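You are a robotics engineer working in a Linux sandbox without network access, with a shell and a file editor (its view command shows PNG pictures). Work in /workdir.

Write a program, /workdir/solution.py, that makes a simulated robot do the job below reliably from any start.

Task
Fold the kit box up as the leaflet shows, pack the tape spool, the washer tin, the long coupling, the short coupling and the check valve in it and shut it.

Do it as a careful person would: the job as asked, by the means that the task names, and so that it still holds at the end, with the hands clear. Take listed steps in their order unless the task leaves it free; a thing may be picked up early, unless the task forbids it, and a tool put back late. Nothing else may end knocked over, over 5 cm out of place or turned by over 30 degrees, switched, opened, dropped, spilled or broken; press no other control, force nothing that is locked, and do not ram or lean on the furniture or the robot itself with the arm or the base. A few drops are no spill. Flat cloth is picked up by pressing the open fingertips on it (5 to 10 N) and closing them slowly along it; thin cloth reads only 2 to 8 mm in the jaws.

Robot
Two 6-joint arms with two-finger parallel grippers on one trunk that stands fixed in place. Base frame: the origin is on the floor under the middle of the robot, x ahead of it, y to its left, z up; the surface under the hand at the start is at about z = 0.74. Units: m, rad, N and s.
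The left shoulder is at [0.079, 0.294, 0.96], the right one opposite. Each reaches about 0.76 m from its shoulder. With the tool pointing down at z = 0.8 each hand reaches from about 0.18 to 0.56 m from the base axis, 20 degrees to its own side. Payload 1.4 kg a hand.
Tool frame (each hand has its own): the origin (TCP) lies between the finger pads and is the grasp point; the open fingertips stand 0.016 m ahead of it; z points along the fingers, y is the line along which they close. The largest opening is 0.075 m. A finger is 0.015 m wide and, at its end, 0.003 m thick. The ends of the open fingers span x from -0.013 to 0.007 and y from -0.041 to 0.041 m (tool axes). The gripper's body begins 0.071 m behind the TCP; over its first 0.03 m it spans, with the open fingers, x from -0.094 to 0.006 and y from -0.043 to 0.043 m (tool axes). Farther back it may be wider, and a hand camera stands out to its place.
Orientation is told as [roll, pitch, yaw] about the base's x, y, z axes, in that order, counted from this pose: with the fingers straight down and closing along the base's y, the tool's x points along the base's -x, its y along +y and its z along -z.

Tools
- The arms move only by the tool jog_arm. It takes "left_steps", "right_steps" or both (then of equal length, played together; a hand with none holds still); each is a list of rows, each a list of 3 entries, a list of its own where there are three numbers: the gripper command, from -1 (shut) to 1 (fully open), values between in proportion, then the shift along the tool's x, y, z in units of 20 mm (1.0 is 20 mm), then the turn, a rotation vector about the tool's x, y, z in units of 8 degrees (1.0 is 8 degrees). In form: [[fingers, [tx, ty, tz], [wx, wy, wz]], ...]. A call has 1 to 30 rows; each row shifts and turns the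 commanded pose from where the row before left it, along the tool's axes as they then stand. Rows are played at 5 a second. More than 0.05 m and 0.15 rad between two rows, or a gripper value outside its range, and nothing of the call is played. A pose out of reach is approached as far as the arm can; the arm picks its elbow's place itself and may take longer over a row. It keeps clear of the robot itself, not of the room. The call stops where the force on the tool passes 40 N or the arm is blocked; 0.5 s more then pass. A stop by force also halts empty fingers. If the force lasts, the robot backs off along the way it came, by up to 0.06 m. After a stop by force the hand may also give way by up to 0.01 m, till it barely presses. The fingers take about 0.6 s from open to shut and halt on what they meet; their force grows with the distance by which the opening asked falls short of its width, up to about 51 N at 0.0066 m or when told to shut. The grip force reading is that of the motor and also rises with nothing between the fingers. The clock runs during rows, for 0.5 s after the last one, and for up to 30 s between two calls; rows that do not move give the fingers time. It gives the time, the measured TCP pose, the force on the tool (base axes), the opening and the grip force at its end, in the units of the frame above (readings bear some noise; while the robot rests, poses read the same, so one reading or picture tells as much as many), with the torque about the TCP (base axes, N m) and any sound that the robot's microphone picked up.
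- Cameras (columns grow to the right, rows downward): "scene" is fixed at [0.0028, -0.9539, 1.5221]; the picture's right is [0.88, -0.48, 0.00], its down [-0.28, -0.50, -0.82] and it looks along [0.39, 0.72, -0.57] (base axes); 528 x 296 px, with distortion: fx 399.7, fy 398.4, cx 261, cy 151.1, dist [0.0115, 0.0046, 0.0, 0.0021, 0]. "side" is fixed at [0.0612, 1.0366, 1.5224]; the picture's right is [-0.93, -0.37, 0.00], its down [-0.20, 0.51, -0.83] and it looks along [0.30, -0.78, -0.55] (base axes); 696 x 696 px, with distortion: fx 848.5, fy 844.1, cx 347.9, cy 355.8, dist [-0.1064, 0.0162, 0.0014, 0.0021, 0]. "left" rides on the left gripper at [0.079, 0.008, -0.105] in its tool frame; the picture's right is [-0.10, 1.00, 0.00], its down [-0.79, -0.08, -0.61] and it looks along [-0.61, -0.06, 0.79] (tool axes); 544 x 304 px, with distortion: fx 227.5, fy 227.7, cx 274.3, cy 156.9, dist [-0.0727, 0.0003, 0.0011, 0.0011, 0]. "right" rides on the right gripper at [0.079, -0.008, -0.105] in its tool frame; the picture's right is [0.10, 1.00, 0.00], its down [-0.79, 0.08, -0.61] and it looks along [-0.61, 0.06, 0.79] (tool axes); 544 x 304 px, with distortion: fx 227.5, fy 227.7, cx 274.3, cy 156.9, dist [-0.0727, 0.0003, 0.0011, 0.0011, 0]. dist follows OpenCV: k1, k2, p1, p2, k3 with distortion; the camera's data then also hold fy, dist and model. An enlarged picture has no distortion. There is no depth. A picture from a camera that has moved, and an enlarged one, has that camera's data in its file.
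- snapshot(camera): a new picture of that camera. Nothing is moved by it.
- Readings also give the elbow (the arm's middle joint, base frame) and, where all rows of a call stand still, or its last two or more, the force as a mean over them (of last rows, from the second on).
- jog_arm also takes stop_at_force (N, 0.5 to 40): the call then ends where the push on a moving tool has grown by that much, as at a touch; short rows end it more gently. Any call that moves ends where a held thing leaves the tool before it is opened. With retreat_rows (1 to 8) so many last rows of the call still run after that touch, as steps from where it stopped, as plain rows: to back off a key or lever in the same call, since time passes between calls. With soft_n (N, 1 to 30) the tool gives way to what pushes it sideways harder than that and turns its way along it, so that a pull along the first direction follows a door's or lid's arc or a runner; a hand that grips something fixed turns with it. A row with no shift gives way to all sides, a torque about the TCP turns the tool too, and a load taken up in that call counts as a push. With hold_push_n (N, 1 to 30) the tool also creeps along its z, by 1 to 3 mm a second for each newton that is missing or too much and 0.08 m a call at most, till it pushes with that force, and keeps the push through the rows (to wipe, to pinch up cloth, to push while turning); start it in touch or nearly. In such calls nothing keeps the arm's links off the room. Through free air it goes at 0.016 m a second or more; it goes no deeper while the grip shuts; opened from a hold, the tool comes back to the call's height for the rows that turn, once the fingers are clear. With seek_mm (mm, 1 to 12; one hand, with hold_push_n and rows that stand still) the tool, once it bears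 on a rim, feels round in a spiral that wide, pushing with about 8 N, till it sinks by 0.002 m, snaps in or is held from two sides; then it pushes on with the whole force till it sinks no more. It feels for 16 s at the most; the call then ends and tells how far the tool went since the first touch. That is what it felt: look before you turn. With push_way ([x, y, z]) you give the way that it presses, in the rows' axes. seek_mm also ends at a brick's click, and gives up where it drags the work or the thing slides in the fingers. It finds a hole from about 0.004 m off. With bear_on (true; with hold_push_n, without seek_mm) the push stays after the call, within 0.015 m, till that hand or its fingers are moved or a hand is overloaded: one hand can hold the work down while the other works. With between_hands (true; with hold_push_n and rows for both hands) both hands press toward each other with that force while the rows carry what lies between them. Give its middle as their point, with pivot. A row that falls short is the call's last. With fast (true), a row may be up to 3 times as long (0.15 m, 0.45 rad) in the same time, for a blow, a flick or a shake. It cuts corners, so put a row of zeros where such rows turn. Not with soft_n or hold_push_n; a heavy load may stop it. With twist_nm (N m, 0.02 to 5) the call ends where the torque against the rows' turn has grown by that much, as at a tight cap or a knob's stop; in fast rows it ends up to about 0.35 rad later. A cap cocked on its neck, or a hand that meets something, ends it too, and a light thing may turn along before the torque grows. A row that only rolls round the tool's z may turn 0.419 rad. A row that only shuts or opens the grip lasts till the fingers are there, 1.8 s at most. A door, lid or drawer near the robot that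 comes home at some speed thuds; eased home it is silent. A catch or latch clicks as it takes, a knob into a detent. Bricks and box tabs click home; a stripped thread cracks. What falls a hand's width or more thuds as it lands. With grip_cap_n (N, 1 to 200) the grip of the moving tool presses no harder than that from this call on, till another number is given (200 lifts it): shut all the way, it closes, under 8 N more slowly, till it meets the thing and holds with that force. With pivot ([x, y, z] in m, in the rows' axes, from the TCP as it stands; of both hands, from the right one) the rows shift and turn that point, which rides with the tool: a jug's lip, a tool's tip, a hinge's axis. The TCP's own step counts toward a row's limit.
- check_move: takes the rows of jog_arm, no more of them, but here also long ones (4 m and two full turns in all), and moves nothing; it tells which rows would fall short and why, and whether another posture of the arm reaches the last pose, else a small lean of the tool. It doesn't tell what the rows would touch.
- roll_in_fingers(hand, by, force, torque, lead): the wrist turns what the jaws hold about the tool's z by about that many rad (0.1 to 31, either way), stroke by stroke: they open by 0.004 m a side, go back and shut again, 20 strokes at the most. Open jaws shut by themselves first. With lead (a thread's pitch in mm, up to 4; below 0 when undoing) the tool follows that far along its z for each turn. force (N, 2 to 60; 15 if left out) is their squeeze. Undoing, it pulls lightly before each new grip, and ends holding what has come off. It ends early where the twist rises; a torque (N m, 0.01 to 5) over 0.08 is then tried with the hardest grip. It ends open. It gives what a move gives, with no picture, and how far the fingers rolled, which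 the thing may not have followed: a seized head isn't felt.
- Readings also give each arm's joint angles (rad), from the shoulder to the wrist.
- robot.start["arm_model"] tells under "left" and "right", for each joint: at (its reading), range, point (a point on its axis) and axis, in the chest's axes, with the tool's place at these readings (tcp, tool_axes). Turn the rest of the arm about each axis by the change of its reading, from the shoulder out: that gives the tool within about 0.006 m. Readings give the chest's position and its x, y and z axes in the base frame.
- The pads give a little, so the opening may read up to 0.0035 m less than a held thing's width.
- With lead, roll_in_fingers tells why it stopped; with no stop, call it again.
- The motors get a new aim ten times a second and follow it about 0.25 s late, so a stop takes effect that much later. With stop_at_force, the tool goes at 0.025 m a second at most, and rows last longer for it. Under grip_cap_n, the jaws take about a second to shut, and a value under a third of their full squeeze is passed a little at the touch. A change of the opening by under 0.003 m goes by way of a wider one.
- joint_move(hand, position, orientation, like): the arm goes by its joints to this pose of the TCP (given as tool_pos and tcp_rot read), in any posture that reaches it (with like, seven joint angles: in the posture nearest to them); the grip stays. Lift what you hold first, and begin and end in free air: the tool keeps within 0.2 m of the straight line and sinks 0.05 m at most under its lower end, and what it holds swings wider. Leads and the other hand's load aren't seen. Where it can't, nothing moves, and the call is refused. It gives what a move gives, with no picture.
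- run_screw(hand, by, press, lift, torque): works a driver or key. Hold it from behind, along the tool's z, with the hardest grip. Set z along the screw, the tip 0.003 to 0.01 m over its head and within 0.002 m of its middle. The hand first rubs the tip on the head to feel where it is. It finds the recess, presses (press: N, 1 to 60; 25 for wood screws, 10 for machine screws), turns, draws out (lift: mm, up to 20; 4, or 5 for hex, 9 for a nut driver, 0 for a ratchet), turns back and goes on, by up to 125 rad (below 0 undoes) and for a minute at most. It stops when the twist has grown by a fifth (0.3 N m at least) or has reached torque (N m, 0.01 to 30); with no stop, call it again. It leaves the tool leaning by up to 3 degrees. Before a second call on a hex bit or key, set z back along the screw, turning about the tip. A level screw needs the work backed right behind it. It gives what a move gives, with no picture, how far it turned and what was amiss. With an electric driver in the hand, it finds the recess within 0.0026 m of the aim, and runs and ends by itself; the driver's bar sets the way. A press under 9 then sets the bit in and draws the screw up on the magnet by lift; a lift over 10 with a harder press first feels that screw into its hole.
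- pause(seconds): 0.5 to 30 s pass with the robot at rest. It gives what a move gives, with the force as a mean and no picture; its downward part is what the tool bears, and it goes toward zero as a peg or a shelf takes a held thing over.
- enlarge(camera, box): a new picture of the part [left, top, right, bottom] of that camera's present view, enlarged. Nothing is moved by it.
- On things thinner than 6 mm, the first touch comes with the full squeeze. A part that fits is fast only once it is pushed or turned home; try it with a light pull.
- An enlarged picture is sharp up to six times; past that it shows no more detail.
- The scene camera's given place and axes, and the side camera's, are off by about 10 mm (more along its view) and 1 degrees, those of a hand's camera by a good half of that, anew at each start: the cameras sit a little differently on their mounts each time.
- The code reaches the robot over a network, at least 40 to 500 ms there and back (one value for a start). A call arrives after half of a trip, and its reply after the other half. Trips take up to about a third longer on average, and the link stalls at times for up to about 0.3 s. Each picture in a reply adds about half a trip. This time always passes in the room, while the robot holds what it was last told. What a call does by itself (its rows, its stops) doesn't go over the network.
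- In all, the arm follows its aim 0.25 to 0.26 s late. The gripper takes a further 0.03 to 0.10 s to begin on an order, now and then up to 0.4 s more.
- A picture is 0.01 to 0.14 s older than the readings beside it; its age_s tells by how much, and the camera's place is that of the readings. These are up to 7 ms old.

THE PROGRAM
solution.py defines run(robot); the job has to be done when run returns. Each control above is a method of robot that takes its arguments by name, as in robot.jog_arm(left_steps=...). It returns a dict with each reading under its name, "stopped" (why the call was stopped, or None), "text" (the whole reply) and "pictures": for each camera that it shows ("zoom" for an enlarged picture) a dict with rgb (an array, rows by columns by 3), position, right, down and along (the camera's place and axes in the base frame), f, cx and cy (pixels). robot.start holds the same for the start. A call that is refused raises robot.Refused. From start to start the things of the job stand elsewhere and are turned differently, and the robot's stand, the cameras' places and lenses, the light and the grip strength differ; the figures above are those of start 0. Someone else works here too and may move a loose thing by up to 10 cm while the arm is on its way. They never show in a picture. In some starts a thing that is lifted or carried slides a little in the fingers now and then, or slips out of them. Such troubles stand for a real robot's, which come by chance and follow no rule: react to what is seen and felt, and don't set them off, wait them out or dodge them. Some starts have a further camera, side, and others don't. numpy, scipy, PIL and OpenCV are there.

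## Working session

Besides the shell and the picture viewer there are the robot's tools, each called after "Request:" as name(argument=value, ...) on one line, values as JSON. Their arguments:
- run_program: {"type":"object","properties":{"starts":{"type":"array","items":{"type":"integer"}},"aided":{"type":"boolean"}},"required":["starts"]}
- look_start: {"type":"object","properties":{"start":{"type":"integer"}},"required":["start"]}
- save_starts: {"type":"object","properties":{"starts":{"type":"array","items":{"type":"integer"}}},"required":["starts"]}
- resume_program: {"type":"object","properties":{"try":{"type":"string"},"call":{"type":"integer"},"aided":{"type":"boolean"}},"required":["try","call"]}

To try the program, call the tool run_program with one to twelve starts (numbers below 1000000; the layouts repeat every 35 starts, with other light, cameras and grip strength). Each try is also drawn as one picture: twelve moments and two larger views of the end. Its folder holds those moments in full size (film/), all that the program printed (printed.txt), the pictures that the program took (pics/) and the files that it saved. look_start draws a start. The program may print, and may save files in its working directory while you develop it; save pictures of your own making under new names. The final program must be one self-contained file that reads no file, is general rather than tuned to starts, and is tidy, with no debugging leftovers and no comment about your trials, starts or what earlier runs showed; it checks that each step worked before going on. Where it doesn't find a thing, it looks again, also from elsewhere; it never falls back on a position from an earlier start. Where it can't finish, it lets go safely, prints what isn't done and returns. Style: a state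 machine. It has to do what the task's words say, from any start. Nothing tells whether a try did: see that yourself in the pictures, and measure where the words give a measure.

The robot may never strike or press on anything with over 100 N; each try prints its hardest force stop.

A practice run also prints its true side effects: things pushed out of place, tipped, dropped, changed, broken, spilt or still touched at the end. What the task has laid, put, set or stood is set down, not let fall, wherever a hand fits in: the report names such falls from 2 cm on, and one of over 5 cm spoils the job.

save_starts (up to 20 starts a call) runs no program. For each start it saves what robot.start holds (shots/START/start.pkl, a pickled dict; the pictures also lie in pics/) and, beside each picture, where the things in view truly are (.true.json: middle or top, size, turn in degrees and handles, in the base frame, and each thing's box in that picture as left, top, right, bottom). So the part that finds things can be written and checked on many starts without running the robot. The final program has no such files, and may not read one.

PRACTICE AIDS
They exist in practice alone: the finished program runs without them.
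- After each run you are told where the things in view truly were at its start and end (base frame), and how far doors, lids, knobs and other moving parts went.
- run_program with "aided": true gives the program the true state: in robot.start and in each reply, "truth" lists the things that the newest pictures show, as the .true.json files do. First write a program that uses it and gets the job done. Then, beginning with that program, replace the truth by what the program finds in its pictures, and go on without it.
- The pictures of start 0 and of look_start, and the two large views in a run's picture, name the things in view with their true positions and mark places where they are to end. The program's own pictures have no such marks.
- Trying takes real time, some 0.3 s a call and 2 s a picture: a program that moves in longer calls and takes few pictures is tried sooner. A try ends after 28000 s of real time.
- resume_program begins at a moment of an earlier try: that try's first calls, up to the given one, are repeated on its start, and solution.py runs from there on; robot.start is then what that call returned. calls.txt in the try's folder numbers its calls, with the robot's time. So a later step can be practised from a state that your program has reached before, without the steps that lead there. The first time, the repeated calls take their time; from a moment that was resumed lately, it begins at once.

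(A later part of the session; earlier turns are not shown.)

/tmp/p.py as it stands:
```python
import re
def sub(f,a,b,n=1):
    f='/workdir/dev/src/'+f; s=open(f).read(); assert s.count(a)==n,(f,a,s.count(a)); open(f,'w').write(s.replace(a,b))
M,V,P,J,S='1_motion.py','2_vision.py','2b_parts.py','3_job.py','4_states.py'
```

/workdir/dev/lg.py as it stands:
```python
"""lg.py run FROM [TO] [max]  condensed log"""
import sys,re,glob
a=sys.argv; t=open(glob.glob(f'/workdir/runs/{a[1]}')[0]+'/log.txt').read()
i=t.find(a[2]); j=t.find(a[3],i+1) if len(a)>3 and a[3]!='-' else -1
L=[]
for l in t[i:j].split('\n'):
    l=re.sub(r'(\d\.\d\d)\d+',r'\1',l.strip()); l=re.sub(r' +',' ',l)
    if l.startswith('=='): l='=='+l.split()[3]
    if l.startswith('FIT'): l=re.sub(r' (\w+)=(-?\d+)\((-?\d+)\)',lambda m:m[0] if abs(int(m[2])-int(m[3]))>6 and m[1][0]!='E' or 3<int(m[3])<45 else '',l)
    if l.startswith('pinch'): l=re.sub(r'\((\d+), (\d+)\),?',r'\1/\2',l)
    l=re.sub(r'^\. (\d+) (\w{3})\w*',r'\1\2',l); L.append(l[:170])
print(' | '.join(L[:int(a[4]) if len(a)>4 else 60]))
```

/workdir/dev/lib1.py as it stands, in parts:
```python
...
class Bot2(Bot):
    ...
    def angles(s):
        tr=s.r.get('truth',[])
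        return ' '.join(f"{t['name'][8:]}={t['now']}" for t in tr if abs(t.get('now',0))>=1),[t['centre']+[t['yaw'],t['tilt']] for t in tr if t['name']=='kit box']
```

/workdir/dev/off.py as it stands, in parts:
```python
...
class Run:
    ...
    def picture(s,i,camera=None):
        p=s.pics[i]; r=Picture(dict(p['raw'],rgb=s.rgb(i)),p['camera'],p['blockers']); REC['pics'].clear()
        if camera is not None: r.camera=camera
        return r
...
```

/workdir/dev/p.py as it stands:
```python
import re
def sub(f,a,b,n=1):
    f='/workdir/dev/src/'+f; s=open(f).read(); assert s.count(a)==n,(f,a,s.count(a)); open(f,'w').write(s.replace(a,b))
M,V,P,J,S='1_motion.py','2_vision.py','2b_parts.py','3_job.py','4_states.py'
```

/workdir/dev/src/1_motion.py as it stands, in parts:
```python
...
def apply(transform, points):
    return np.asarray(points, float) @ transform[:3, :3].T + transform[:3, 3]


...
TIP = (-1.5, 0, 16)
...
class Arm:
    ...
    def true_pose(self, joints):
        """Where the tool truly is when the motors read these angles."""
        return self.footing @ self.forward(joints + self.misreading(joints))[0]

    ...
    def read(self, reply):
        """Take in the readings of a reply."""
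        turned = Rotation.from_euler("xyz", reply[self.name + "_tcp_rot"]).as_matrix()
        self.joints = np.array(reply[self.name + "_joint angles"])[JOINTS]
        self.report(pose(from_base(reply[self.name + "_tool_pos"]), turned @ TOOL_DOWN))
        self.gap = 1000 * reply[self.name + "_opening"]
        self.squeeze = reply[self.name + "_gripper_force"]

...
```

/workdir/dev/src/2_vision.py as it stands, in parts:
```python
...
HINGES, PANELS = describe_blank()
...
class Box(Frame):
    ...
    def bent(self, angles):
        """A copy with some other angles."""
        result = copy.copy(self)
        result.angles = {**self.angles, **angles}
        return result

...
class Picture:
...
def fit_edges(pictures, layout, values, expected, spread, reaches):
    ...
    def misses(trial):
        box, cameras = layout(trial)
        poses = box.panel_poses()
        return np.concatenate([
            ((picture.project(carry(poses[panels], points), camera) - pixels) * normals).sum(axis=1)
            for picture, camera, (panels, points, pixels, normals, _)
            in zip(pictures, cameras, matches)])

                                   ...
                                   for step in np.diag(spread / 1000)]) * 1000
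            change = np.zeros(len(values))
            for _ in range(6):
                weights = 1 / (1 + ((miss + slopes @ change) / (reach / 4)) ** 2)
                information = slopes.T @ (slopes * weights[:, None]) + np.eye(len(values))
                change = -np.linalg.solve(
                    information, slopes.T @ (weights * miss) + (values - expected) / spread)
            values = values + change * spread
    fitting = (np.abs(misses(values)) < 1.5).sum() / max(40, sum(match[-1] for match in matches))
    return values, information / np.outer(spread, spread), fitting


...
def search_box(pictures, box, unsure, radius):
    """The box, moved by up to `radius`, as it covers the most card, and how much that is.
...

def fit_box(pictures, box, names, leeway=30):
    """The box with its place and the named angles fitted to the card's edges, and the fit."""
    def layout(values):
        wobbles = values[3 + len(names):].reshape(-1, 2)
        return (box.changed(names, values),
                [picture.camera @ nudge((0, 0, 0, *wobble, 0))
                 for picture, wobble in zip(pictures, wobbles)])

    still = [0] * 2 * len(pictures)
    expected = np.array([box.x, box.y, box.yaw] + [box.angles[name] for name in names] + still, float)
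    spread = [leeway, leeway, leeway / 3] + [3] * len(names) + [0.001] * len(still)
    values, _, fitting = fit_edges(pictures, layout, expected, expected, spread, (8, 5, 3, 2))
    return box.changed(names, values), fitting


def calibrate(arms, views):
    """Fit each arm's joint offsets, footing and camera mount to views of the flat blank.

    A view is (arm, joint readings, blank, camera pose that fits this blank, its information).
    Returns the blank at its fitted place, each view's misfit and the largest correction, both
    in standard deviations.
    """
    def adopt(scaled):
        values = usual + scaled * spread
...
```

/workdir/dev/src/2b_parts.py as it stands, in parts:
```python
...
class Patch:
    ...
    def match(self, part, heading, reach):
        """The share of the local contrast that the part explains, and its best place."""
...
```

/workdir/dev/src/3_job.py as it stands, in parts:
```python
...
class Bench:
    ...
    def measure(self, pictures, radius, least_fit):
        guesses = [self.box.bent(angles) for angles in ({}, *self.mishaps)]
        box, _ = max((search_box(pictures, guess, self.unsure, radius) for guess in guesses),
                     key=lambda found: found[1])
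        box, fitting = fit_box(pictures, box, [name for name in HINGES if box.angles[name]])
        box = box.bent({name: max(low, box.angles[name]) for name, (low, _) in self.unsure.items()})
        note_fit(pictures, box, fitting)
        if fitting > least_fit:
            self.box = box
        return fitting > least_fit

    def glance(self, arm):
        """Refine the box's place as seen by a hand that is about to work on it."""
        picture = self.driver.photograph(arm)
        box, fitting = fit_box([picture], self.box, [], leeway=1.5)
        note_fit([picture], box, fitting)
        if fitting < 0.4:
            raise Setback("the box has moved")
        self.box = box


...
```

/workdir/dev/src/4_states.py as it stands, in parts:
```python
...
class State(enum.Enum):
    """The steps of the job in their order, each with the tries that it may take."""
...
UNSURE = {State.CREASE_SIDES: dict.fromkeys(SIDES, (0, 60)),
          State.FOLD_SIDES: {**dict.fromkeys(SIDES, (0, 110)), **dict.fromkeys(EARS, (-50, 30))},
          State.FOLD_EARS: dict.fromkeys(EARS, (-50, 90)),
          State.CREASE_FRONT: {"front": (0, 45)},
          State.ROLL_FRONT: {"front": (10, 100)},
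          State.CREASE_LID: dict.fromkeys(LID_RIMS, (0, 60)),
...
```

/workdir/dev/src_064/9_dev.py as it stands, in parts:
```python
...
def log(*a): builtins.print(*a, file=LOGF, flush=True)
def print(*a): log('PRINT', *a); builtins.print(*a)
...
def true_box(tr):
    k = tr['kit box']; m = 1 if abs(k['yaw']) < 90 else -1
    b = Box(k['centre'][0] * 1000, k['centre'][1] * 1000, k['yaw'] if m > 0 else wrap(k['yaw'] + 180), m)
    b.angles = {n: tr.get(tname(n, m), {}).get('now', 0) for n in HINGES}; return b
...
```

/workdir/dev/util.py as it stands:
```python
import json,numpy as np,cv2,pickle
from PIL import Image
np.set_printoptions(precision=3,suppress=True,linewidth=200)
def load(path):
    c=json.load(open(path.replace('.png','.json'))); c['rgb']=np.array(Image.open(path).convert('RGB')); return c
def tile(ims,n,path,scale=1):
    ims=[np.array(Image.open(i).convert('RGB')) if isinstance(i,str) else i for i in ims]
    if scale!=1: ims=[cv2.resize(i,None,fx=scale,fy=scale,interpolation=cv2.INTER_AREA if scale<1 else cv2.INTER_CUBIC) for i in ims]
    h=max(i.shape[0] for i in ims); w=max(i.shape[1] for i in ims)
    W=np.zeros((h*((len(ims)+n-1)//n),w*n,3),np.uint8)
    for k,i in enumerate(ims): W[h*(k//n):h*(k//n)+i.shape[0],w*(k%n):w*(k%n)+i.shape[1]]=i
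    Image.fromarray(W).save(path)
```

```bash
cd /workdir; cat > dev/e20.py <<'E'
exec(open('/workdir/dev/off.py').read())
def cases(pats,states):
    for d in sorted(sum((glob.glob('/workdir/runs/'+p) for p in pats),[])):
        R=Run(d.split('/')[-1]); st=None
        for l in open(d+'/log.txt'):
            if l.startswith('=='): st=l.split()[1]
            m=re.match(r'\s+FIT#(\d+)',l)
            if m and st in states:
                f=R.rec['fits'][int(m[1])]
                if len(f['pics'])==2: yield d.split('_')[-1],int(m[1]),R,f,State[st]
if __name__=='__main__':
  for name,i,R,f,st in cases(['066*'],('CREASE_SIDES','CREASE_LID')):
    t=true_box(R.pics[f['pics'][-1]]['truth']); un=UNSURE[st]; b=f['box']
    e=max(abs(b.angles[n]-t.angles[n]) for n in un)
    if e>5.5:
        P=[R.picture(k) for k in f['pics']]
        g=search_box(P,f['before'],{},0)[0]; g,ft=fit_box(P,g,[n for n in HINGES if g.angles[n]])
        h=search_box(P,f['before'].bent({n:t.angles[n] for n in un}),{},0)[0]; h,ht=fit_box(P,h,[n for n in HINGES if h.angles[n]])
        A=lambda b:[round(b.angles[n]) for n in un]
        print(name,i,'true',A(t),'before',A(f['before']),'got',A(b),round(f['fitting'],2),'| unsearched',A(g),round(ft,2),'| fromtrue',A(h),round(ht,2))
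E
python dev/e20.py
```

```text
start0 8 true [15, 24] before [15, 22] got [20, 32] 0.96 | unsearched [15, 23] 0.99 | fromtrue [15, 23] 0.99
start0 10 true [25, 24] before [28, 32] got [88, 88] 1.0 | unsearched [26, 25] 1.0 | fromtrue [25, 23] 0.99
start0 28 true [28, 26, 15] before [29, 22, 15] got [26, 18, 14] 0.98 | unsearched [28, 23, 16] 0.98 | fromtrue [27, 26, 16] 0.98
start0 30 true [28, 35, 15] before [26, 26, 14] got [31, 27, 12] 0.97 | unsearched [27, 28, 14] 0.96 | fromtrue [27, 34, 15] 0.97
start0 32 true [28, 35, 26] before [31, 27, 23] got [27, 12, 25] 0.96 | unsearched [29, 29, 26] 0.96 | fromtrue [28, 35, 26] 0.97
start0 34 true [28, 40, 26] before [27, 23, 25] got [93, 93, 56] 0.97 | unsearched [27, 25, 25] 0.97 | fromtrue [27, 40, 26] 0.98
start1 2 true [0, 0] before [0, 0] got [46, 5] 0.83 | unsearched [0, 0] 0.99 | fromtrue [1, 0] 1.0
start1 3 true [0, 0] before [46, 5] got [47, 6] 0.81 | unsearched [40, 1] 0.86 | fromtrue [1, 0] 0.99
start1 6 true [0, 5] before [47, 6] got [41, 6] 0.88 | unsearched [40, 5] 0.88 | fromtrue [0, 4] 1.0
start1 12 true [0, 40] before [4, 0] got [0, 61] 0.08 | unsearched [4, 0] 0.09 | fromtrue [0, 40] 0.12
start1 14 true [0, 29] before [4, 0] got [60, 20] 0.19 | unsearched [4, 0] 0.22 | fromtrue [0, 29] 0.2
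start1 16 true [0, 29] before [4, 0] got [60, 21] 0.18 | unsearched [4, 0] 0.16 | fromtrue [0, 29] 0.18
start1 18 true [0, 29] before [4, 0] got [60, 25] 0.2 | unsearched [4, 0] 0.22 | fromtrue [0, 30] 0.22
start1 20 true [0, 29] before [4, 0] got [60, 20] 0.2 | unsearched [4, 0] 0.11 | fromtrue [0, 29] 0.23
start1 22 true [0, 29] before [4, 0] got [60, 20] 0.22 | unsearched [4, 0] 0.21 | fromtrue [0, 30] 0.21
start10 1 true [0, 0] before [0, 0] got [2, 30] 0.94 | unsearched [0, 0] 1.0 | fromtrue [0, 0] 1.0
start10 6 true [0, 24] before [0, 23] got [4, 34] 0.95 | unsearched [0, 23] 0.99 | fromtrue [0, 23] 0.99
start10 10 true [24, 24] before [23, 21] got [88, 88] 0.99 | unsearched [23, 22] 0.99 | fromtrue [23, 23] 0.99
start10 21 true [27, 0, 0] before [23, 0, 0] got [17, 0, 0] 0.97 | unsearched [23, 0, 0] 0.97 | fromtrue [25, -1, 0] 0.97
start10 23 true [27, 15, 0] before [17, 15, 0] got [18, 0, 0] 0.95 | unsearched [18, 13, 0] 0.96 | fromtrue [25, 14, 0] 0.96
start10 24 true [27, 15, 0] before [18, 0, 0] got [18, 11, 0] 0.97 | unsearched [21, 0, 0] 0.88 | fromtrue [26, 15, 0] 0.97
start10 26 true [35, 15, 0] before [27, 11, 0] got [23, 0, 0] 0.89 | unsearched [31, 12, 0] 0.97 | fromtrue [34, 14, -1] 0.97
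start10 27 true [35, 15, 0] before [23, 0, 0] got [27, 9, 3] 0.98 | unsearched [26, 0, 0] 0.93 | fromtrue [33, 14, -1] 0.98
start10 29 true [35, 26, 0] before [27, 21, 3] got [17, 0, 0] 0.89 | unsearched [29, 21, 0] 0.96 | fromtrue [33, 25, 0] 0.97
start10 30 true [35, 26, 0] before [17, 0, 0] got [20, 13, 0] 0.95 | unsearched [19, 0, 0] 0.84 | fromtrue [33, 23, -1] 0.97
start10 32 true [65, 26, 0] before [28, 13, 0] got [64, 32, 9] 0.96 | unsearched [27, 16, 0] 0.88 | fromtrue [65, 25, 0] 0.97
start10 33 true [65, 26, 0] before [64, 32, 9] got [64, 31, 4] 0.98 | unsearched [64, 30, 4] 0.98 | fromtrue [64, 25, 0] 0.98
start10 35 true [65, 26, 15] before [64, 31, 18] got [63, 40, 14] 0.97 | unsearched [64, 30, 16] 0.98 | fromtrue [64, 25, 15] 0.97
start10 37 true [65, 26, 27] before [63, 40, 24] got [93, 93, 56] 0.95 | unsearched [64, 36, 27] 0.95 | fromtrue [64, 26, 27] 0.96
start17 2 true [0, 0] before [2, 0] got [3, 37] 0.92 | unsearched [2, 0] 1.0 | fromtrue [2, 1] 1.0
start17 20 true [17, 22] before [15, 22] got [0, 21] 0.8 | unsearched [18, 22] 0.99 | fromtrue [18, 22] 0.99
start17 23 true [8, 22] before [13, 24] got [14, 31] 0.99 | unsearched [11, 22] 1.0 | fromtrue [10, 22] 1.0
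start17 27 true [28, 22] before [27, 23] got [88, 88] 0.99 | unsearched [26, 22] 0.99 | fromtrue [26, 22] 0.99
start17 42 true [32, 27, 0] before [26, 25, 0] got [28, 10, 0] 0.94 | unsearched [29, 24, 0] 0.93 | fromtrue [31, 26, 0] 0.93
start17 46 true [32, 34, 16] before [34, 31, 15] got [27, 12, 14] 0.94 | unsearched [32, 32, 16] 0.96 | fromtrue [31, 34, 17] 0.96
start17 48 true [32, 39, 16] before [27, 23, 14] got [32, 27, 14] 0.94 | unsearched [28, 24, 14] 0.94 | fromtrue [31, 38, 16] 0.94
start17 50 true [32, 39, 26] before [32, 27, 24] got [27, 6, 24] 0.9 | unsearched [31, 31, 25] 0.94 | fromtrue [30, 38, 25] 0.94
start17 52 true [31, 66, 26] before [27, 19, 24] got [38, 63, 26] 0.94 | unsearched [30, 20, 25] 0.83 | fromtrue [31, 65, 26] 0.94
start2 6 true [0, 12] before [0, 16] got [0, 18] 1.0 | unsearched [0, 14] 1.0 | fromtrue [1, 13] 1.0
start2 7 true [0, 12] before [0, 18] got [0, 18] 1.0 | unsearched [0, 15] 1.0 | fromtrue [1, 13] 1.0
start2 8 true [0, 12] before [0, 18] got [0, 21] 1.0 | unsearched [0, 16] 1.0 | fromtrue [1, 14] 1.0
start2 9 true [0, 12] before [0, 21] got [0, 20] 0.99 | unsearched [0, 17] 0.99 | fromtrue [2, 14] 0.99
start2 10 true [0, 12] before [0, 20] got [2, 23] 0.98 | unsearched [0, 17] 1.0 | fromtrue [1, 14] 1.0
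start2 11 true [0, 12] before [2, 23] got [1, 21] 0.99 | unsearched [1, 17] 0.99 | fromtrue [1, 13] 0.99
start2 15 true [0, 22] before [0, 21] got [11, 40] 0.86 | unsearched [0, 21] 1.0 | fromtrue [1, 22] 1.0
start2 19 true [24, 22] before [24, 23] got [88, 88] 1.0 | unsearched [23, 23] 1.0 | fromtrue [23, 22] 1.0
start2 30 true [26, 1, 0] before [23, 0, 0] got [16, 0, 2] 0.97 | unsearched [23, 0, 0] 0.97 | fromtrue [25, -2, -1] 0.96
start2 32 true [26, 16, 0] before [16, 15, 2] got [17, 8, 0] 0.97 | unsearched [17, 12, -1] 0.97 | fromtrue [25, 13, 0] 0.97
start2 33 true [26, 16, 0] before [17, 8, 0] got [19, 11, 1] 0.97 | unsearched [19, 11, 0] 0.97 | fromtrue [26, 13, -1] 0.97
start2 35 true [33, 16, 0] before [28, 11, 1] got [17, 0, 0] 0.86 | unsearched [31, 11, -1] 0.96 | fromtrue [34, 14, 0] 0.96
start2 37 true [63, 16, 0] before [26, 0, 0] got [62, 0, 0] 0.94 | unsearched [26, 0, 0] 0.86 | fromtrue [64, 14, 0] 0.95
start2 40 true [63, 24, 0] before [64, 24, 4] got [63, 16, 0] 0.97 | unsearched [63, 23, 2] 0.97 | fromtrue [63, 23, 0] 0.98
start2 42 true [63, 29, 0] before [63, 26, 0] got [63, 13, 0] 0.97 | unsearched [63, 26, 0] 0.98 | fromtrue [63, 28, -1] 0.98
start2 44 true [63, 38, 0] before [63, 24, 0] got [64, 27, 0] 0.96 | unsearched [64, 25, 0] 0.96 | fromtrue [64, 39, 1] 0.96
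start2 48 true [63, 38, 26] before [63, 42, 26] got [93, 93, 56] 0.94 | unsearched [63, 39, 27] 0.94 | fromtrue [63, 38, 27] 0.94
start4 2 true [0, 0] before [0, 0] got [3, 43] 0.92 | unsearched [0, 0] 1.0 | fromtrue [0, 0] 1.0
start4 11 true [0, 12] before [0, 11] got [3, 0] 0.93 | unsearched [0, 12] 1.0 | fromtrue [0, 13] 1.0
start4 12 true [0, 12] before [3, 0] got [3, 0] 0.92 | unsearched [3, 0] 0.91 | fromtrue [0, 13] 0.99
start4 13 true [0, 12] before [3, 0] got [2, 0] 0.94 | unsearched [2, 0] 0.94 | fromtrue [1, 12] 0.99
start4 17 true [0, 22] before [15, 21] got [3, 34] 0.94 | unsearched [1, 22] 1.0 | fromtrue [0, 22] 0.99
start4 18 true [0, 22] before [3, 34] got [8, 38] 0.88 | unsearched [1, 26] 1.0 | fromtrue [0, 22] 0.99
start4 26 true [0, 22] before [0, 22] got [2, 30] 0.99 | unsearched [0, 21] 1.0 | fromtrue [0, 22] 1.0
start4 28 true [0, 22] before [17, 30] got [3, 29] 0.98 | unsearched [2, 24] 0.99 | fromtrue [0, 21] 0.99
start4 32 true [0, 22] before [0, 22] got [2, 28] 0.99 | unsearched [0, 21] 0.99 | fromtrue [0, 21] 0.99
start4 34 true [0, 22] before [16, 28] got [5, 32] 0.94 | unsearched [2, 24] 0.99 | fromtrue [0, 21] 1.0
start4 36 true [0, 22] before [0, 20] got [2, 28] 0.99 | unsearched [0, 21] 1.0 | fromtrue [0, 21] 1.0
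start5 7 true [0, 23] before [0, 25] got [3, 34] 0.96 | unsearched [0, 24] 1.0 | fromtrue [0, 23] 1.0
start5 11 true [24, 23] before [24, 23] got [88, 88] 1.0 | unsearched [24, 23] 1.0 | fromtrue [23, 23] 1.0
start5 26 true [25, 24, 15] before [29, 21, 15] got [22, 14, 14] 0.96 | unsearched [27, 22, 16] 0.95 | fromtrue [25, 23, 17] 0.97
start5 28 true [25, 30, 15] before [22, 24, 14] got [22, 17, 12] 0.95 | unsearched [23, 25, 15] 0.95 | fromtrue [25, 29, 16] 0.95
start5 30 true [25, 68, 15] before [22, 26, 12] got [33, 66, 19] 0.96 | unsearched [24, 26, 15] 0.88 | fromtrue [26, 68, 16] 0.94
start5 33 true [25, 68, 26] before [30, 68, 25] got [93, 93, 56] 0.99 | unsearched [27, 67, 26] 0.99 | fromtrue [25, 67, 26] 0.98
start6 8 true [0, 12] before [0, 12] got [44, 15] 0.86 | unsearched [0, 12] 1.0 | fromtrue [1, 12] 0.99
start6 9 true [0, 12] before [44, 15] got [44, 15] 0.87 | unsearched [41, 13] 0.88 | fromtrue [1, 12] 1.0
start6 16 true [25, 24] before [23, 24] got [18, 23] 0.99 | unsearched [23, 23] 1.0 | fromtrue [24, 23] 1.0
start6 18 true [33, 24] before [27, 23] got [29, 12] 0.97 | unsearched [30, 24] 1.0 | fromtrue [33, 24] 1.0
start6 25 true [33, 24] before [33, 23] got [88, 88] 1.0 | unsearched [34, 22] 1.0 | fromtrue [33, 23] 1.0
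start6 37 true [26, 16, 0] before [26, 15, 0] got [25, 0, 2] 0.92 | unsearched [26, 14, 0] 0.98 | fromtrue [26, 15, 1] 0.98
start6 39 true [26, 26, 0] before [25, 15, 2] got [26, 17, 0] 0.97 | unsearched [26, 17, -1] 0.97 | fromtrue [26, 25, -1] 0.97
start6 45 true [26, 35, 28] before [26, 40, 26] got [93, 93, 56] 0.96 | unsearched [26, 38, 28] 0.95 | fromtrue [26, 35, 28] 0.95
start7 1 true [0, 0] before [0, 0] got [2, 29] 0.94 | unsearched [0, 0] 0.98 | fromtrue [1, 1] 0.98
start7 3 true [0, 12] before [2, 34] got [0, 19] 0.94 | unsearched [2, 24] 0.93 | fromtrue [2, 11] 0.97
start7 4 true [0, 12] before [0, 19] got [6, 0] 0.74 | unsearched [0, 15] 0.79 | fromtrue [1, 10] 0.79
start7 7 true [14, 12] before [16, 9] got [21, 29] 0.87 | unsearched [17, 11] 0.94 | fromtrue [16, 12] 0.94
start7 59 true [14, 12] before [16, 15] got [15, 19] 0.74 | unsearched [15, 13] 0.77 | fromtrue [15, 11] 0.78
start7 60 true [14, 12] before [15, 19] got [15, 19] 0.77 | unsearched [15, 15] 0.78 | fromtrue [15, 11] 0.79
start7 63 true [14, 12] before [15, 15] got [0, 10] 0.63 | unsearched [15, 12] 0.86 | fromtrue [15, 11] 0.86
start8 1 true [0, 0] before [0, 0] got [2, 29] 0.88 | unsearched [0, 0] 1.0 | fromtrue [-1, 0] 0.99
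start8 2 true [0, 0] before [2, 29] got [6, 45] 0.76 | unsearched [0, 24] 0.9 | fromtrue [-1, 0] 0.99
start8 3 true [0, 0] before [6, 45] got [8, 39] 0.82 | unsearched [2, 33] 0.88 | fromtrue [0, 0] 0.99
start8 4 true [0, 0] before [8, 39] got [6, 39] 0.84 | unsearched [2, 32] 0.88 | fromtrue [-1, 0] 0.99
start8 5 true [0, 0] before [6, 39] got [5, 40] 0.85 | unsearched [2, 32] 0.89 | fromtrue [0, 0] 0.99
start8 7 true [0, 13] before [5, 41] got [2, 30] 0.96 | unsearched [2, 30] 0.96 | fromtrue [0, 14] 0.99
start8 8 true [0, 13] before [2, 30] got [3, 31] 0.93 | unsearched [1, 23] 0.98 | fromtrue [0, 13] 1.0
start8 9 true [0, 13] before [3, 31] got [2, 30] 0.95 | unsearched [1, 25] 0.97 | fromtrue [0, 13] 1.0
start8 10 true [0, 13] before [2, 30] got [2, 30] 0.95 | unsearched [0, 25] 0.96 | fromtrue [-1, 13] 0.99
start8 13 true [14, 13] before [13, 13] got [19, 30] 0.94 | unsearched [14, 13] 1.0 | fromtrue [14, 13] 1.0
start8 14 true [14, 13] before [19, 30] got [17, 32] 0.94 | unsearched [15, 24] 0.97 | fromtrue [13, 13] 1.0
start8 15 true [14, 13] before [17, 32] got [17, 31] 0.94 | unsearched [14, 25] 0.95 | fromtrue [13, 13] 0.99
start8 38 true [25, 8, 0] before [30, 9, 5] got [25, 0, 3] 0.95 | unsearched [28, 9, 4] 0.96 | fromtrue [26, 8, 1] 0.95
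start8 43 true [25, 20, 15] before [26, 20, 15] got [22, 12, 13] 0.95 | unsearched [26, 20, 16] 0.95 | fromtrue [25, 20, 16] 0.94
start8 45 true [25, 28, 15] before [22, 23, 13] got [0, 19, 0] 0.88 | unsearched [23, 23, 14] 0.96 | fromtrue [25, 27, 15] 0.97
start8 47 true [33, 28, 15] before [15, 19, 0] got [27, 10, 10] 0.97 | unsearched [19, 19, 0] 0.86 | fromtrue [32, 27, 15] 0.97
start8 49 true [33, 34, 15] before [27, 22, 10] got [35, 24, 0] 0.85 | unsearched [30, 24, 14] 0.95 | fromtrue [33, 33, 16] 0.95
start8 51 true [33, 34, 26] before [35, 24, 15] got [93, 93, 56] 0.95 | unsearched [34, 26, 26] 0.95 | fromtrue [33, 35, 27] 0.96
start9 2 true [0, 0] before [0, 0] got [52, 3] 0.91 | unsearched [0, 0] 1.0 | fromtrue [0, 0] 1.0
start9 8 true [0, 27] before [0, 25] got [48, 26] 0.92 | unsearched [0, 26] 1.0 | fromtrue [0, 26] 1.0
start9 15 true [25, 27] before [25, 25] got [88, 88] 1.0 | unsearched [25, 25] 1.0 | fromtrue [25, 26] 1.0
start9 27 true [19, 25, 0] before [19, 23, 0] got [0, 22, 0] 0.89 | unsearched [18, 22, 0] 0.96 | fromtrue [18, 24, 1] 0.96
start9 29 true [28, 24, 0] before [15, 22, 0] got [28, 14, 2] 0.98 | unsearched [21, 22, 0] 0.97 | fromtrue [29, 24, 2] 0.98
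start9 31 true [28, 33, 0] before [28, 24, 2] got [29, 26, 0] 0.98 | unsearched [29, 26, 1] 0.98 | fromtrue [29, 33, 0] 0.98
start9 35 true [28, 33, 25] before [30, 29, 25] got [29, 16, 26] 0.96 | unsearched [30, 31, 26] 0.96 | fromtrue [29, 35, 27] 0.97
start9 37 true [28, 68, 25] before [29, 25, 26] got [22, 67, 25] 0.98 | unsearched [29, 26, 27] 0.9 | fromtrue [28, 67, 26] 0.98
```

```bash
cd /workdir; python - <<'E'
exec(open('/workdir/dev/p.py').read())
sub(V,"    fitting = (np.abs(misses(values)) < 1.5).sum() / max(40, sum(match[-1] for match in matches))","    fitting = np.exp(-(misses(values) / 1.5) ** 2).sum() / max(40, sum(match[-1] for match in matches))")
sub(V,'''def fit_box(pictures, box, names, leeway=30):
    """The box with its place and the named angles fitted to the card's edges, and the fit."""''','''def fit_box(pictures, box, doubts, leeway=30):
    """The box fitted to the card's edges, and the fit; `doubts` says how far angles may be off."""''')
sub(V,'''    still = [0] * 2 * len(pictures)''','''    names, still = list(doubts), [0] * 2 * len(pictures)''')
sub(V,'''[leeway, leeway, leeway / 3] + [3] * len(names) + [0.001] * len(still)''','''[leeway, leeway, leeway / 3, *doubts.values()] + [0.001] * len(still)''')
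sub(V,'''def calibrate(arms, views):''','''def find_box(pictures, guesses, unsure, radius):
    """The state of the box that fits the pictures best, and the fit; the first guess is expected."""
    def fitted(box):
        return fit_box(pictures, box, {name: 10 if name in unsure else 3 for name in HINGES
                                       if box.angles[name]})

    def better(old, new):
        return new if new[1] > old[1] + 0.005 else old

    rough, _ = max((search_box(pictures, guess, unsure, radius) for guess in guesses),
                   key=lambda found: found[1])
    best = better(fitted(search_box(pictures, guesses[0], {}, radius)[0]), fitted(rough))
    for name, source in itertools.product(unsure, (rough, guesses[0])):
        if abs(source.angles[name] - best[0].angles[name]) > 7:
            best = better(best, fitted(best[0].bent({name: source.angles[name]})))
    return best


def calibrate(arms, views):''')
sub(J,'''        guesses = [self.box.bent(angles) for angles in ({}, *self.mishaps)]
        box, _ = max((search_box(pictures, guess, self.unsure, radius) for guess in guesses),
                     key=lambda found: found[1])
        box, fitting = fit_box(pictures, box, [name for name in HINGES if box.angles[name]])
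''','''        guesses = [self.box.bent(angles) for angles in ({}, *self.mishaps)]
        box, fitting = find_box(pictures, guesses, self.unsure, radius)
''')
sub(J,"fit_box([picture], self.box, [], leeway=1.5)","fit_box([picture], self.box, {}, leeway=1.5)")
E
cat > dev/e21.py <<'E'
import sys; __name__='x'
exec(open('/workdir/dev/e20.py').read())
import time; T=time.time(); n=0; E=[]; last=None
for name,i,R,f,st in cases(sys.argv[1].split(','),sys.argv[2].split(',')):
    t=true_box(R.pics[f['pics'][-1]]['truth']); un=UNSURE[st]; P=[R.picture(k) for k in f['pics']]
    b,ft=find_box(P,[f['before']],un,0); n+=1
    e=max(abs(b.angles[n]-t.angles[n]) for n in un); E.append(e)
    A=lambda b:[round(b.angles[n]) for n in un]
    if e>float(sys.argv[3]) or ft<0.7: print(name,i,'true',A(t),'before',A(f['before']),'got',A(b),round(ft,2),round(b.x-t.x,1))
print(n,(time.time()-T)/n,np.percentile(E,[50,75,90,97]))
E
python dev/e21.py '066_start[02-9],066_start1[07]' CREASE_SIDES 5 > /tmp/a.txt & python dev/e21.py '066*' CREASE_LID 5 > /tmp/b.txt; wait; cat /tmp/a.txt /tmp/b.txt
```

```text
start4 12 true [0, 12] before [3, 0] got [2, 0] 0.82 -3.0
start4 13 true [0, 12] before [3, 0] got [2, 0] 0.84 -1.5
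start6 9 true [0, 12] before [44, 15] got [40, 12] 0.82 -0.9
start7 33 true [14, 12] before [14, 13] got [15, 11] 0.68 -1.5
start7 38 true [14, 12] before [14, 13] got [15, 10] 0.68 -0.6
276 0.4204518328542295 [1.1 1.9 2.7 3.5]
start10 23 true [27, 15, 0] before [17, 15, 0] got [20, 12, 0] 0.9 -1.2
start10 30 true [35, 26, 0] before [17, 0, 0] got [32, 21, 0] 0.9 -1.8
start17 42 true [32, 27, 0] before [26, 25, 0] got [30, 20, 0] 0.89 -0.8
start2 32 true [26, 16, 0] before [16, 15, 2] got [21, 10, -3] 0.91 -1.4
start2 37 true [63, 16, 0] before [26, 0, 0] got [63, 0, 0] 0.86 -0.3
84 0.7595250720069522 [1.6 3.2 4.4 5.9]
```

```bash
cd /workdir; for s in 3 7 2 8; do echo "--- $s"; grep -a edge runs/066_start$s/log.txt; python dev/lg.py 066_start$s '== CREASE_SIDES' - 200 | tr '|' '\n' | grep -E 'dra|==|PRINT|FIT' | head -26 | sed -E 's/FIT#[0-9]+ [0-9.]+/F/; s/\([^)]*\)//g; s/S[nf]=[0-9]+//g' | tr '\n' '|' | tr -s ' '; echo; done; grep -ah ' edge' runs/066*/log.txt | tr '\n' ' '
```

```text
--- 3
  edge 292 0.101
==94 | 98dra x=447 y=-118 yaw=-20 | F 446.4 -119.1 -20.2 | 107dra yaw=-16 | F 446.5 -119.0 -15.7 | 116dra yaw=-13 | F 446.2 -119.5 -12.5 | 125dra y=-120 yaw=-11 | F 445.9 -120.2 -11.0 | F 445.6 -120.6 -9.9 | 143dra yaw=-9 | F 445.5 -121.0 -9.3 | PRINT While creasing the side walls: the box won't slide into place. | ==151 | F 447.3 -120.2 -9.3 | F 445.3 -121.2 -8.4 | F 446.0 -120.8 -8.0 | F 445.5 -121.4 -7.5 | 186dra x=445 yaw=-7 | F 444.9 -121.8 -7.3 | F 444.9 -121.9 -7.2 | F 444.9 -122.3 -7.2 | PRINT While creasing the side walls: the box won't slide into place. | ==212 | F 446.4 -121.9 -7.2 | F 444.8 -122.2 -7.0 |
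--- 7
  edge 290 0.114
==73 | 77dra x=454 y=101 | F 452.6 100.5 2.5 | F 449.9 100.3 2.7 | F 451.2 101.0 2.5 | ==99 | 103dra x=399 y=117 | F 395.4 118.3 2.2 | F 397.4 117.5 1.6 | F 398.3 118.9 1.7 | ==128 | 132dra x=436 y=124 yaw=1 | F 434.6 124.3 1.2 | 141dra x=440 | F 439.2 124.5 1.0 | F 439.4 125.1 1.1 | F 439.2 125.2 1.1 | F 439.8 125.3 1.0 | F 439.8 125.0 1.0 | PRINT While creasing the side walls: the box won't slide into place. | ==185 | F 440.4 124.3 0.9 | F 439.7 124.6 1.1 | F 439.9 125.4 1.1 | F 439.8 124.9 1.1 | F 440.2 125.2 1.1 |
--- 2
  edge 290 0.103
==97 | 101dra x=441 y=-98 yaw=-12 | F 439.4 -98.6 -12.5 | 110dra x=444 y=-115 yaw=-7 | F 442.6 -115.0 -6.9 | 119dra y=-118 yaw=-5 | F 444.6 -118.8 -5.2 | F 445.3 -118.0 -5.3 | F 443.2 -118.7 -5.4 | ==140 | F 443.2 -119.5 -4.9 | F 443.5 -119.3 -4.9 | F 443.7 -119.5 -4.8 | F 443.9 -119.7 -4.8 | F 443.8 -119.4 -4.8 | F 444.1 -119.5 -4.8 | PRINT While creasing the side walls: the box won't slide into place. | ==197 | F 444.3 -118.9 -4.6 | F 444.5 -118.7 -4.8 | F 441.6 -119.4 -4.8 | ==218 | 222dra x=394 yaw=-2 | F 390.4 -118.4 -2.3 | F 394.5 -118.4 -1.8 | F 392.9 -118.8 -1.7 |
--- 8
  edge 194 0.098
==85 | 89dra x=411 y=-122 yaw=16 | F 410.8 -122.7 15.9 | 98dra x=405 y=-124 yaw=12 | F 403.1 -124.5 12.0 | 107dra x=402 | F 400.5 -125.1 10.5 | 116dra yaw=10 | F 399.6 -124.7 10.2 | F 399.8 -124.6 10.0 | F 396.3 -125.3 9.0 | F 398.5 -125.1 10.1 | ==148 | 152dra x=397 | F 396.4 -123.5 8.6 | 161dra y=-122 yaw=8 | F 395.8 -122.4 8.2 | F 395.6 -122.3 8.0 | F 397.0 -120.8 8.0 | F 396.5 -122.1 8.4 | ==195 | F 396.6 -122.9 8.1 | F 396.0 -122.6 8.0 | F 395.8 -122.6 8.0 | F 393.9 -122.3 7.4 | F 394.6 -123.0 7.9 |
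  edge 240 0.115   edge 192 0.098   edge 292 0.109   edge 244 0.069   edge 290 0.103   edge 292 0.101   edge 238 0.11   edge 240 0.112   edge 242 0.109   edge 290 0.114   edge 194 0.098   edge 192 0.101 
```

```bash
cd /workdir; python dev/lg.py 066_start1 '== CREASE_SIDES' - 45 | cut -c1-3000; python - <<'E'
exec(open('/workdir/dev/off.py').read())
R=Run('066_start1')
for c in R.calls:
    if 'out of reach' in c['r'].get('text',''): print(c['n'],c['by'],c['args'],[l for l in c['r']['text'].split('\n') if 'reach' in l]); 
E
grep -ah TEXT runs/066*/log.txt | sed -E 's/TEXT [0-9]+//; s/[0-9.]+/#/g' | cut -c1-110 | sort | uniq -c | sort -rn | head -30
```

```text
==111 | 115dra x=378 y=-111 yaw=-14 | FIT#1 1.00 377.7 -111.3 -13.9 (378 -111 -14) | 124dra y=-119 yaw=-9 | FIT#2 0.83 378.2 -119.8 -8.7 (377 -119 -9) Sf=46(0) | 133dra y=-121 | FIT#3 0.81 378.7 -121.5 -7.5 (377 -121 -8) Sf=47(0) | FIT#4 0.59 377.7 -121.1 -7.8 (377 -121 -8) | table [-148.3 -0.8 -1.1] | 144cre Sn=4 x=376 | 146cre Sn=12 | 147cre Sn=18 | TEXT 148 crease ['stopped in row 6 (right hand): the held thing left the tool; the commanded pose is now the measured one'] | 148cre Sn=5 x=372 | 149cre Sn=1 x=369 | pinch (-142.2, 0) False [54/10 54/10 49/11 48/10 9/0] | 150cre Sn=5 x=366 y=-123 | FIT#5 0.38 374.4 -122.1 -7.5 (366 -123 -9) | PRINT While creasing the side walls: the box has moved. | ==155 | FIT#6 0.88 366.5 -124.1 -9.7 (366 -123 -9) Sn=6(5) Sf=41(0) | FIT#7 0.98 366.2 -122.8 -9.5 (367 -122 -9) Sn=0(5) | 172dra x=368 | FIT#8 0.99 367.6 -122.2 -9.0 (369 -122 -9) Sn=0(5) | FIT#9 0.99 368.4 -121.9 -8.9 (369 -122 -9) Sn=0(5) | 191dra x=370 | FIT#10 0.99 369.0 -122.0 -8.8 (370 -122 -9) Sn=0(5) | FIT#11 0.70 369.5 -121.4 -9.1 (370 -122 -9) | table [-148. 1.4 -1.8] | TEXT 204 crease ["right hand out of reach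, approached as far as the arm can: row 2 (row 2: the arm would meet the robot's body; short by 0.00 m and"] | PRINT While creasing the side walls: a move fell short. | TEXT 205 let_go ["right hand out of reach, approached as far as the arm can: row 1 (row 1: the arm would meet the robot's body; short by 0.00 m and"] | 205let x=368 | ==205 | 206tak back=4 lid=3 Sn=40 x=430 y=-280 yaw=-18 | FIT#12 0.08 460.7 -388.4 -7.5 (430 -280 -18) back=0(4) Sn=61(40) | 211loo front=15 top=9 inner=8 back=-1 lid=-0 x=327 y=-328 yaw=-81 | FIT#13 0.03 333.2 -404.9 -48.0 (327 -327 -81) front=0(15) top=0(9) inner=0(8) Sn=61(39) | PRINT While creasing the side walls: the box doesn't look as it should. | 214let front=9 top=4 inner=4 Sn=36 x=334 y=-325 yaw=-74 | 216let front=2 top=1 inner=1 back=1 Sn=29 x=362 y=-334 yaw=-72 | ==220 | FIT#14 0.19 360.4 -330.6 -65.1 (362 -334 -72) Sn=20(29) Sf=60(0) | FIT#15 0.44 372.0 -356.4 -67.5 (362 -334 -72) Sn=28(29) Sf=21(0) | PRINT While creasing the side walls: the box doesn't look as it should.
204 crease {'grip_cap_n': 16, 'right_steps': 11} ["right hand out of reach, approached as far as the arm can: row 2 (row 2: the arm would meet the robot's body; short by 0.003 m and 0.017 rad)"]
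205 let_go {'left_steps': 5, 'right_steps': 5} ["right hand out of reach, approached as far as the arm can: row 1 (row 1: the arm would meet the robot's body; short by 0.009 m and 0.07 rad)"]
      8     roll_front_wall ['heard: click, click']
      5     roll_front_wall ['stopped in row # (right hand): the held thing left the tool; the commanded pose is now t
      4     crease ['stopped in row # (left hand): the force on the tool passed its limit at # N (the readings are fro
      2     roll_front_wall ['stopped in row # (left hand): the held thing left the tool; the commanded pose is now th
      2     crease ['stopped in row # (right hand): the held thing left the tool; the commanded pose is now the measur
      1     transfer ['stopped in row # (right hand): the held thing left the tool; the commanded pose is now the meas
      1     let_go ["right hand out of reach, approached as far as the arm can: row # (row #: the arm would meet the r
      1     crease ['stopped in row # (right hand): the force on the tool passed its limit at # N (the readings are fr
      1     crease ['stopped in row # (left hand): the arm was blocked (hand on something outside); the commanded pose
      1     crease ["right hand out of reach, approached as far as the arm can: row # (row #: the arm would meet the r
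      1     carry_by_wall ["left hand out of reach, approached as far as the arm can: row # (row #: the arm can't take
```

```bash
cd /workdir; cat > dev/e22.py <<'E'
exec(open('/workdir/dev/off.py').read())
for d in sorted(glob.glob('/workdir/runs/'+sys.argv[1])):
    R=Run(d.split('/')[-1])
    for a0 in R.job.driver.arms:
        H=[];E=[]
        for c in R.calls:
            if c['name']=='jog_arm' and a0.name+'_steps' in c['args'] and c['args'].get('grip_cap_n')==200 and c['by'] in('view_table','view_blank','go_home','take_station','look','approach') and not c['r']['stopped'] and c['n']<int(sys.argv[2]):
                a=copy.copy(a0); s=c['arms'][a.name]; a.heading=s['heading']; a.read(c['r']); H.append(s['heading']); E.append(1000*(s['wanted']-a.joints))
        H=np.array(H);E=np.array(E); out=[]
        for j in range(6):
            A=np.c_[H[:,j],np.ones(len(H))]; k=np.linalg.lstsq(A,E[:,j],rcond=None)[0]; out.append('%5.1f%5.1f(%3.1f)'%(*k,np.std(E[:,j]-A@k)))
        print(d.split('start')[-1].rjust(2),a0.name[0],len(H),*out)
E
python dev/e22.py '066*' 200
```

```text
 0 l 28   1.3  1.8(1.7)   2.2 -1.4(3.9)  -1.6 -2.4(6.0)  -3.4 -1.5(4.0)  -2.5  0.0(2.8)  -1.8  2.0(2.2)
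 0 r 26   2.0  0.7(2.6)   0.5 -0.3(3.0)   0.0 -2.2(5.3)  -3.8  0.1(5.2)  -2.8  1.2(2.6)   1.2  0.1(3.2)
 1 l 27   2.6  0.3(2.1)   2.8 -0.6(4.5)   0.3  0.2(7.3)  -5.7 -1.2(4.9)   0.1  0.3(3.2)  -1.4  0.0(2.7)
 1 r 28   2.7 -0.2(2.7)   5.0 -0.8(3.6)   2.2 -2.7(7.2)  -4.0  0.5(8.6)  -0.3 -1.1(2.8)  -1.2 -0.7(3.6)
10 l 21   2.2  0.9(2.0)   2.1  0.1(3.6)   0.7 -1.6(6.9)  -0.6 -3.0(4.7)  -0.9  0.1(2.8)   2.3  0.8(2.6)
10 r 23  -0.6 -0.7(2.3)   2.9  2.1(3.8)  -0.4 -2.4(6.5)  -1.1 -2.3(5.0)  -2.9  1.2(3.1)  -1.4 -0.8(2.7)
17 l 29   0.5 -1.4(4.2)   0.1  2.9(4.0)  -2.8 -4.2(7.5)  -6.9 -1.9(5.4)   3.3  1.1(2.6)  -2.9  2.1(4.1)
17 r 28  -0.6 -2.4(6.3)   0.9 -0.3(5.1)  -1.2 -1.3(6.2)  -2.5 -0.8(7.8)  -3.3 -1.7(3.2)  -2.6 -2.4(9.4)
 2 l 28   1.1 -0.5(1.6)   1.9 -0.2(3.0)   1.5 -4.5(5.7)   1.3  1.0(3.8)  -3.7  1.3(1.7)   2.2 -0.6(2.8)
 2 r 31   0.5  0.0(1.9)   1.1 -3.5(4.0)  -1.0 -3.1(8.8)   1.4  2.5(6.2)  -1.1 -1.3(4.0)  -3.2 -0.1(3.1)
 3 l 31  -0.6  0.7(1.8)   3.3 -5.9(6.0)  -3.7  2.1(9.3)  -0.1 -2.8(5.2)  -1.5 -1.2(2.5)  -2.2  0.6(2.4)
 3 r 30   2.0 -0.7(2.1)  -0.7 -0.7(3.4)  -2.6 -0.5(5.2)  -1.2 -3.1(4.0)  -2.5 -0.9(2.3)   0.2 -2.3(2.8)
 4 l 28   2.8 -1.1(2.2)   2.2 -1.6(3.4)   0.2 -1.3(6.4)  -4.4 -0.9(4.2)  -3.0  0.2(2.8)  -0.2 -0.3(3.2)
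 4 r 27   1.0 -1.0(3.0)   2.7 -4.9(11.4)   0.7 -0.9(10.5)   1.2 -1.0(5.3)   0.1  0.9(3.0)  -0.3  0.4(5.2)
 5 l 27   2.0  1.1(2.0)   3.0 -1.5(3.3)  -1.1 -1.8(4.7)   1.5  0.5(3.7)  -0.8  2.0(2.5)  -1.5  0.5(2.9)
 5 r 25   0.4 -0.5(1.7)   5.0 -2.8(2.7)   1.0 -1.7(5.3)  -0.7  0.2(3.5)  -2.2  0.7(2.5)  -1.4 -0.5(2.8)
 6 l 27   1.6  1.0(2.1)   1.1  1.1(3.0)  -2.7 -0.6(5.1)  -6.9 -2.2(5.3)  -3.1 -0.2(2.3)  -2.6 -1.5(2.6)
 6 r 27  -0.6  1.5(2.3)   0.4 -0.3(3.1)  -2.9 -1.9(5.4)  -0.5  0.5(4.5)   2.6  0.2(2.6)   1.5  0.7(3.0)
 7 l 28   1.2  2.1(2.1)   2.4 -1.5(3.3)  -4.4  1.3(6.0)  -6.2 -2.3(6.1)   3.2  0.6(2.3)  -3.8 -0.6(2.4)
 7 r 28   3.4 -0.1(2.0)   0.5  1.3(2.7)   0.6 -4.1(4.1)   6.0  4.5(6.2)  -1.2 -1.0(2.7)   3.2  0.1(3.2)
 8 l 28   3.3  1.7(3.4)   0.9  2.4(4.4)  -2.9 -6.0(7.4)   0.3  0.1(5.2)   2.7  0.7(2.7)  -0.9  1.9(3.9)
 8 r 28  -0.6  0.5(2.8)   2.4 -2.8(4.2)  -2.9 -0.4(6.0)  -0.1 -0.2(4.2)   1.1 -1.2(2.2)  -0.3 -0.7(3.1)
 9 l 23   0.4 -0.6(2.1)   2.1 -1.8(3.1)  -1.8 -0.1(4.2)  -0.5 -2.4(3.8)   2.4 -2.0(3.3)   0.3 -1.8(2.9)
 9 r 23   0.1  1.1(2.5)   2.2  0.0(4.0)  -1.7 -0.3(4.6)  -2.9 -3.8(4.2)  -0.3  0.6(2.8)  -0.9  1.0(3.2)
```

```bash
cd /workdir; cat > dev/e23.py <<'E'
exec(open('/workdir/dev/off.py').read())
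SEQ=[]
for d in sorted(glob.glob('/workdir/runs/'+sys.argv[1])):
    R=Run(d.split('/')[-1])
    for a0 in R.job.driver.arms:
        prev=None; seq=[]
        for c in R.calls:
            if c['name']=='jog_arm' and a0.name+'_steps' in c['args']:
                a=copy.copy(a0); s=c['arms'][a.name]; a.heading=s['heading']; a.read(c['r'])
                e=np.linalg.norm(apply(a.tool,TIP)-apply(a.true_pose(s['wanted']),TIP)); item=(e,1000*(s['wanted']-a.joints),s['heading'],c['by'],d[-7:],c['n'])
                if prev is not None and np.abs(prev[0]['wanted']-s['wanted']).max()<1e-4 and not s['wrench'].any() and not prev[0]['wrench'].any() and c['args'][a.name+'_steps']==3 and 'grip_cap_n' not in c['args']:
                    seq=(seq or [prev[1]])+[item]
                elif seq: SEQ.append(seq); seq=[]
                prev=s,item
print(len(SEQ),'first',np.percentile([s[0][0] for s in SEQ],[50,90,100]),'last',np.percentile([s[-1][0] for s in SEQ],[50,75,90,97,100]),'len',np.mean([len(s)-1 for s in SEQ]))
for s in sorted(SEQ,key=lambda s:-s[-1][0])[:int(sys.argv[2])]:
    print(s[0][3:])
    for e,m,h,*_ in s: print('   %.1f'%e,m.round().astype(int),''.join('-0+'[int(x)+1] for x in h))
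E
python dev/e23.py '066*' 6
```

```text
239 first [ 4.   7.5 22.4] last [ 1.4  2.4  5.   6.6 10.8] len 2.8493723849372383
('crease', '_start5', 455)
   10.2 [  0 -17  -5 -13   2   8] -++---
   7.0 [  1 -17  -2   1   2   8] ------
   4.4 [  1 -12   0   3   6  11] ------
   2.4 [ 1  2  3  1 -4 -1] ----++
   10.8 [  1 -16 -14   5  -5   0] -++-++
('crease', '_start7', 661)
   22.4 [ 40  58 -68   9   4   5] +++--+
   17.6 [ 26  52 -70   9   3   5] ++-+-+
   13.6 [ 15  38 -56   1   3   4] ++-+-+
   11.8 [  2  30 -54   2   3   3] ++-+-+
   10.7 [  1  17 -44   3   5   3] ++-+-+
('pick', '_start3', 63)
   2.1 [ 0 -6  7 -6 -8 -5] ++--++
   2.7 [ 0 -9  7  3  1 -5] +-+--+
   2.3 [ 0 -5  2  7  6 -5] +-+--+
   2.5 [ 0  2 -8  0  5 -5] +-++++
   9.3 [ 1 10 11 -7  0 -4] +--+++
('push_over', '_start5', 513)
   9.3 [  7 -12   4 -35  16   4] +++--+
   5.8 [  0 -10   0 -13   7  -6] +-+-++
   4.1 [ 1 -9  1 -8  6 -5] +-+-++
   2.1 [ 1  3  1  5  4 -3] +-+-++
   8.5 [ -2  -8  -2 -22  -1  -6] ++++++
('push_over', '_start0', 526)
   5.5 [ -5   3 -18   5  -7   3] -++---
   5.3 [ -2   4 -20   7  -3   3] -+-+--
   1.7 [  1   0   4 -11  -3   4] -+-+--
   7.7 [  0   1 -26  16  -3   4] -++---
   8.3 [  1   0 -26  13  -2   3] -+-+--
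('crease', '_start4', 332)
   8.1 [  0  -8   6 -32   6   7] -++-+-
   7.9 [  0  -1  -8 -20   2   5] --+-+-
   11.3 [ 0 -2 36 -8  3  7] ----+-
   8.0 [ 1 -1 19  5  2  6] --+-+-
   8.3 [  1  -3   1 -32   1   7] --+++-
```

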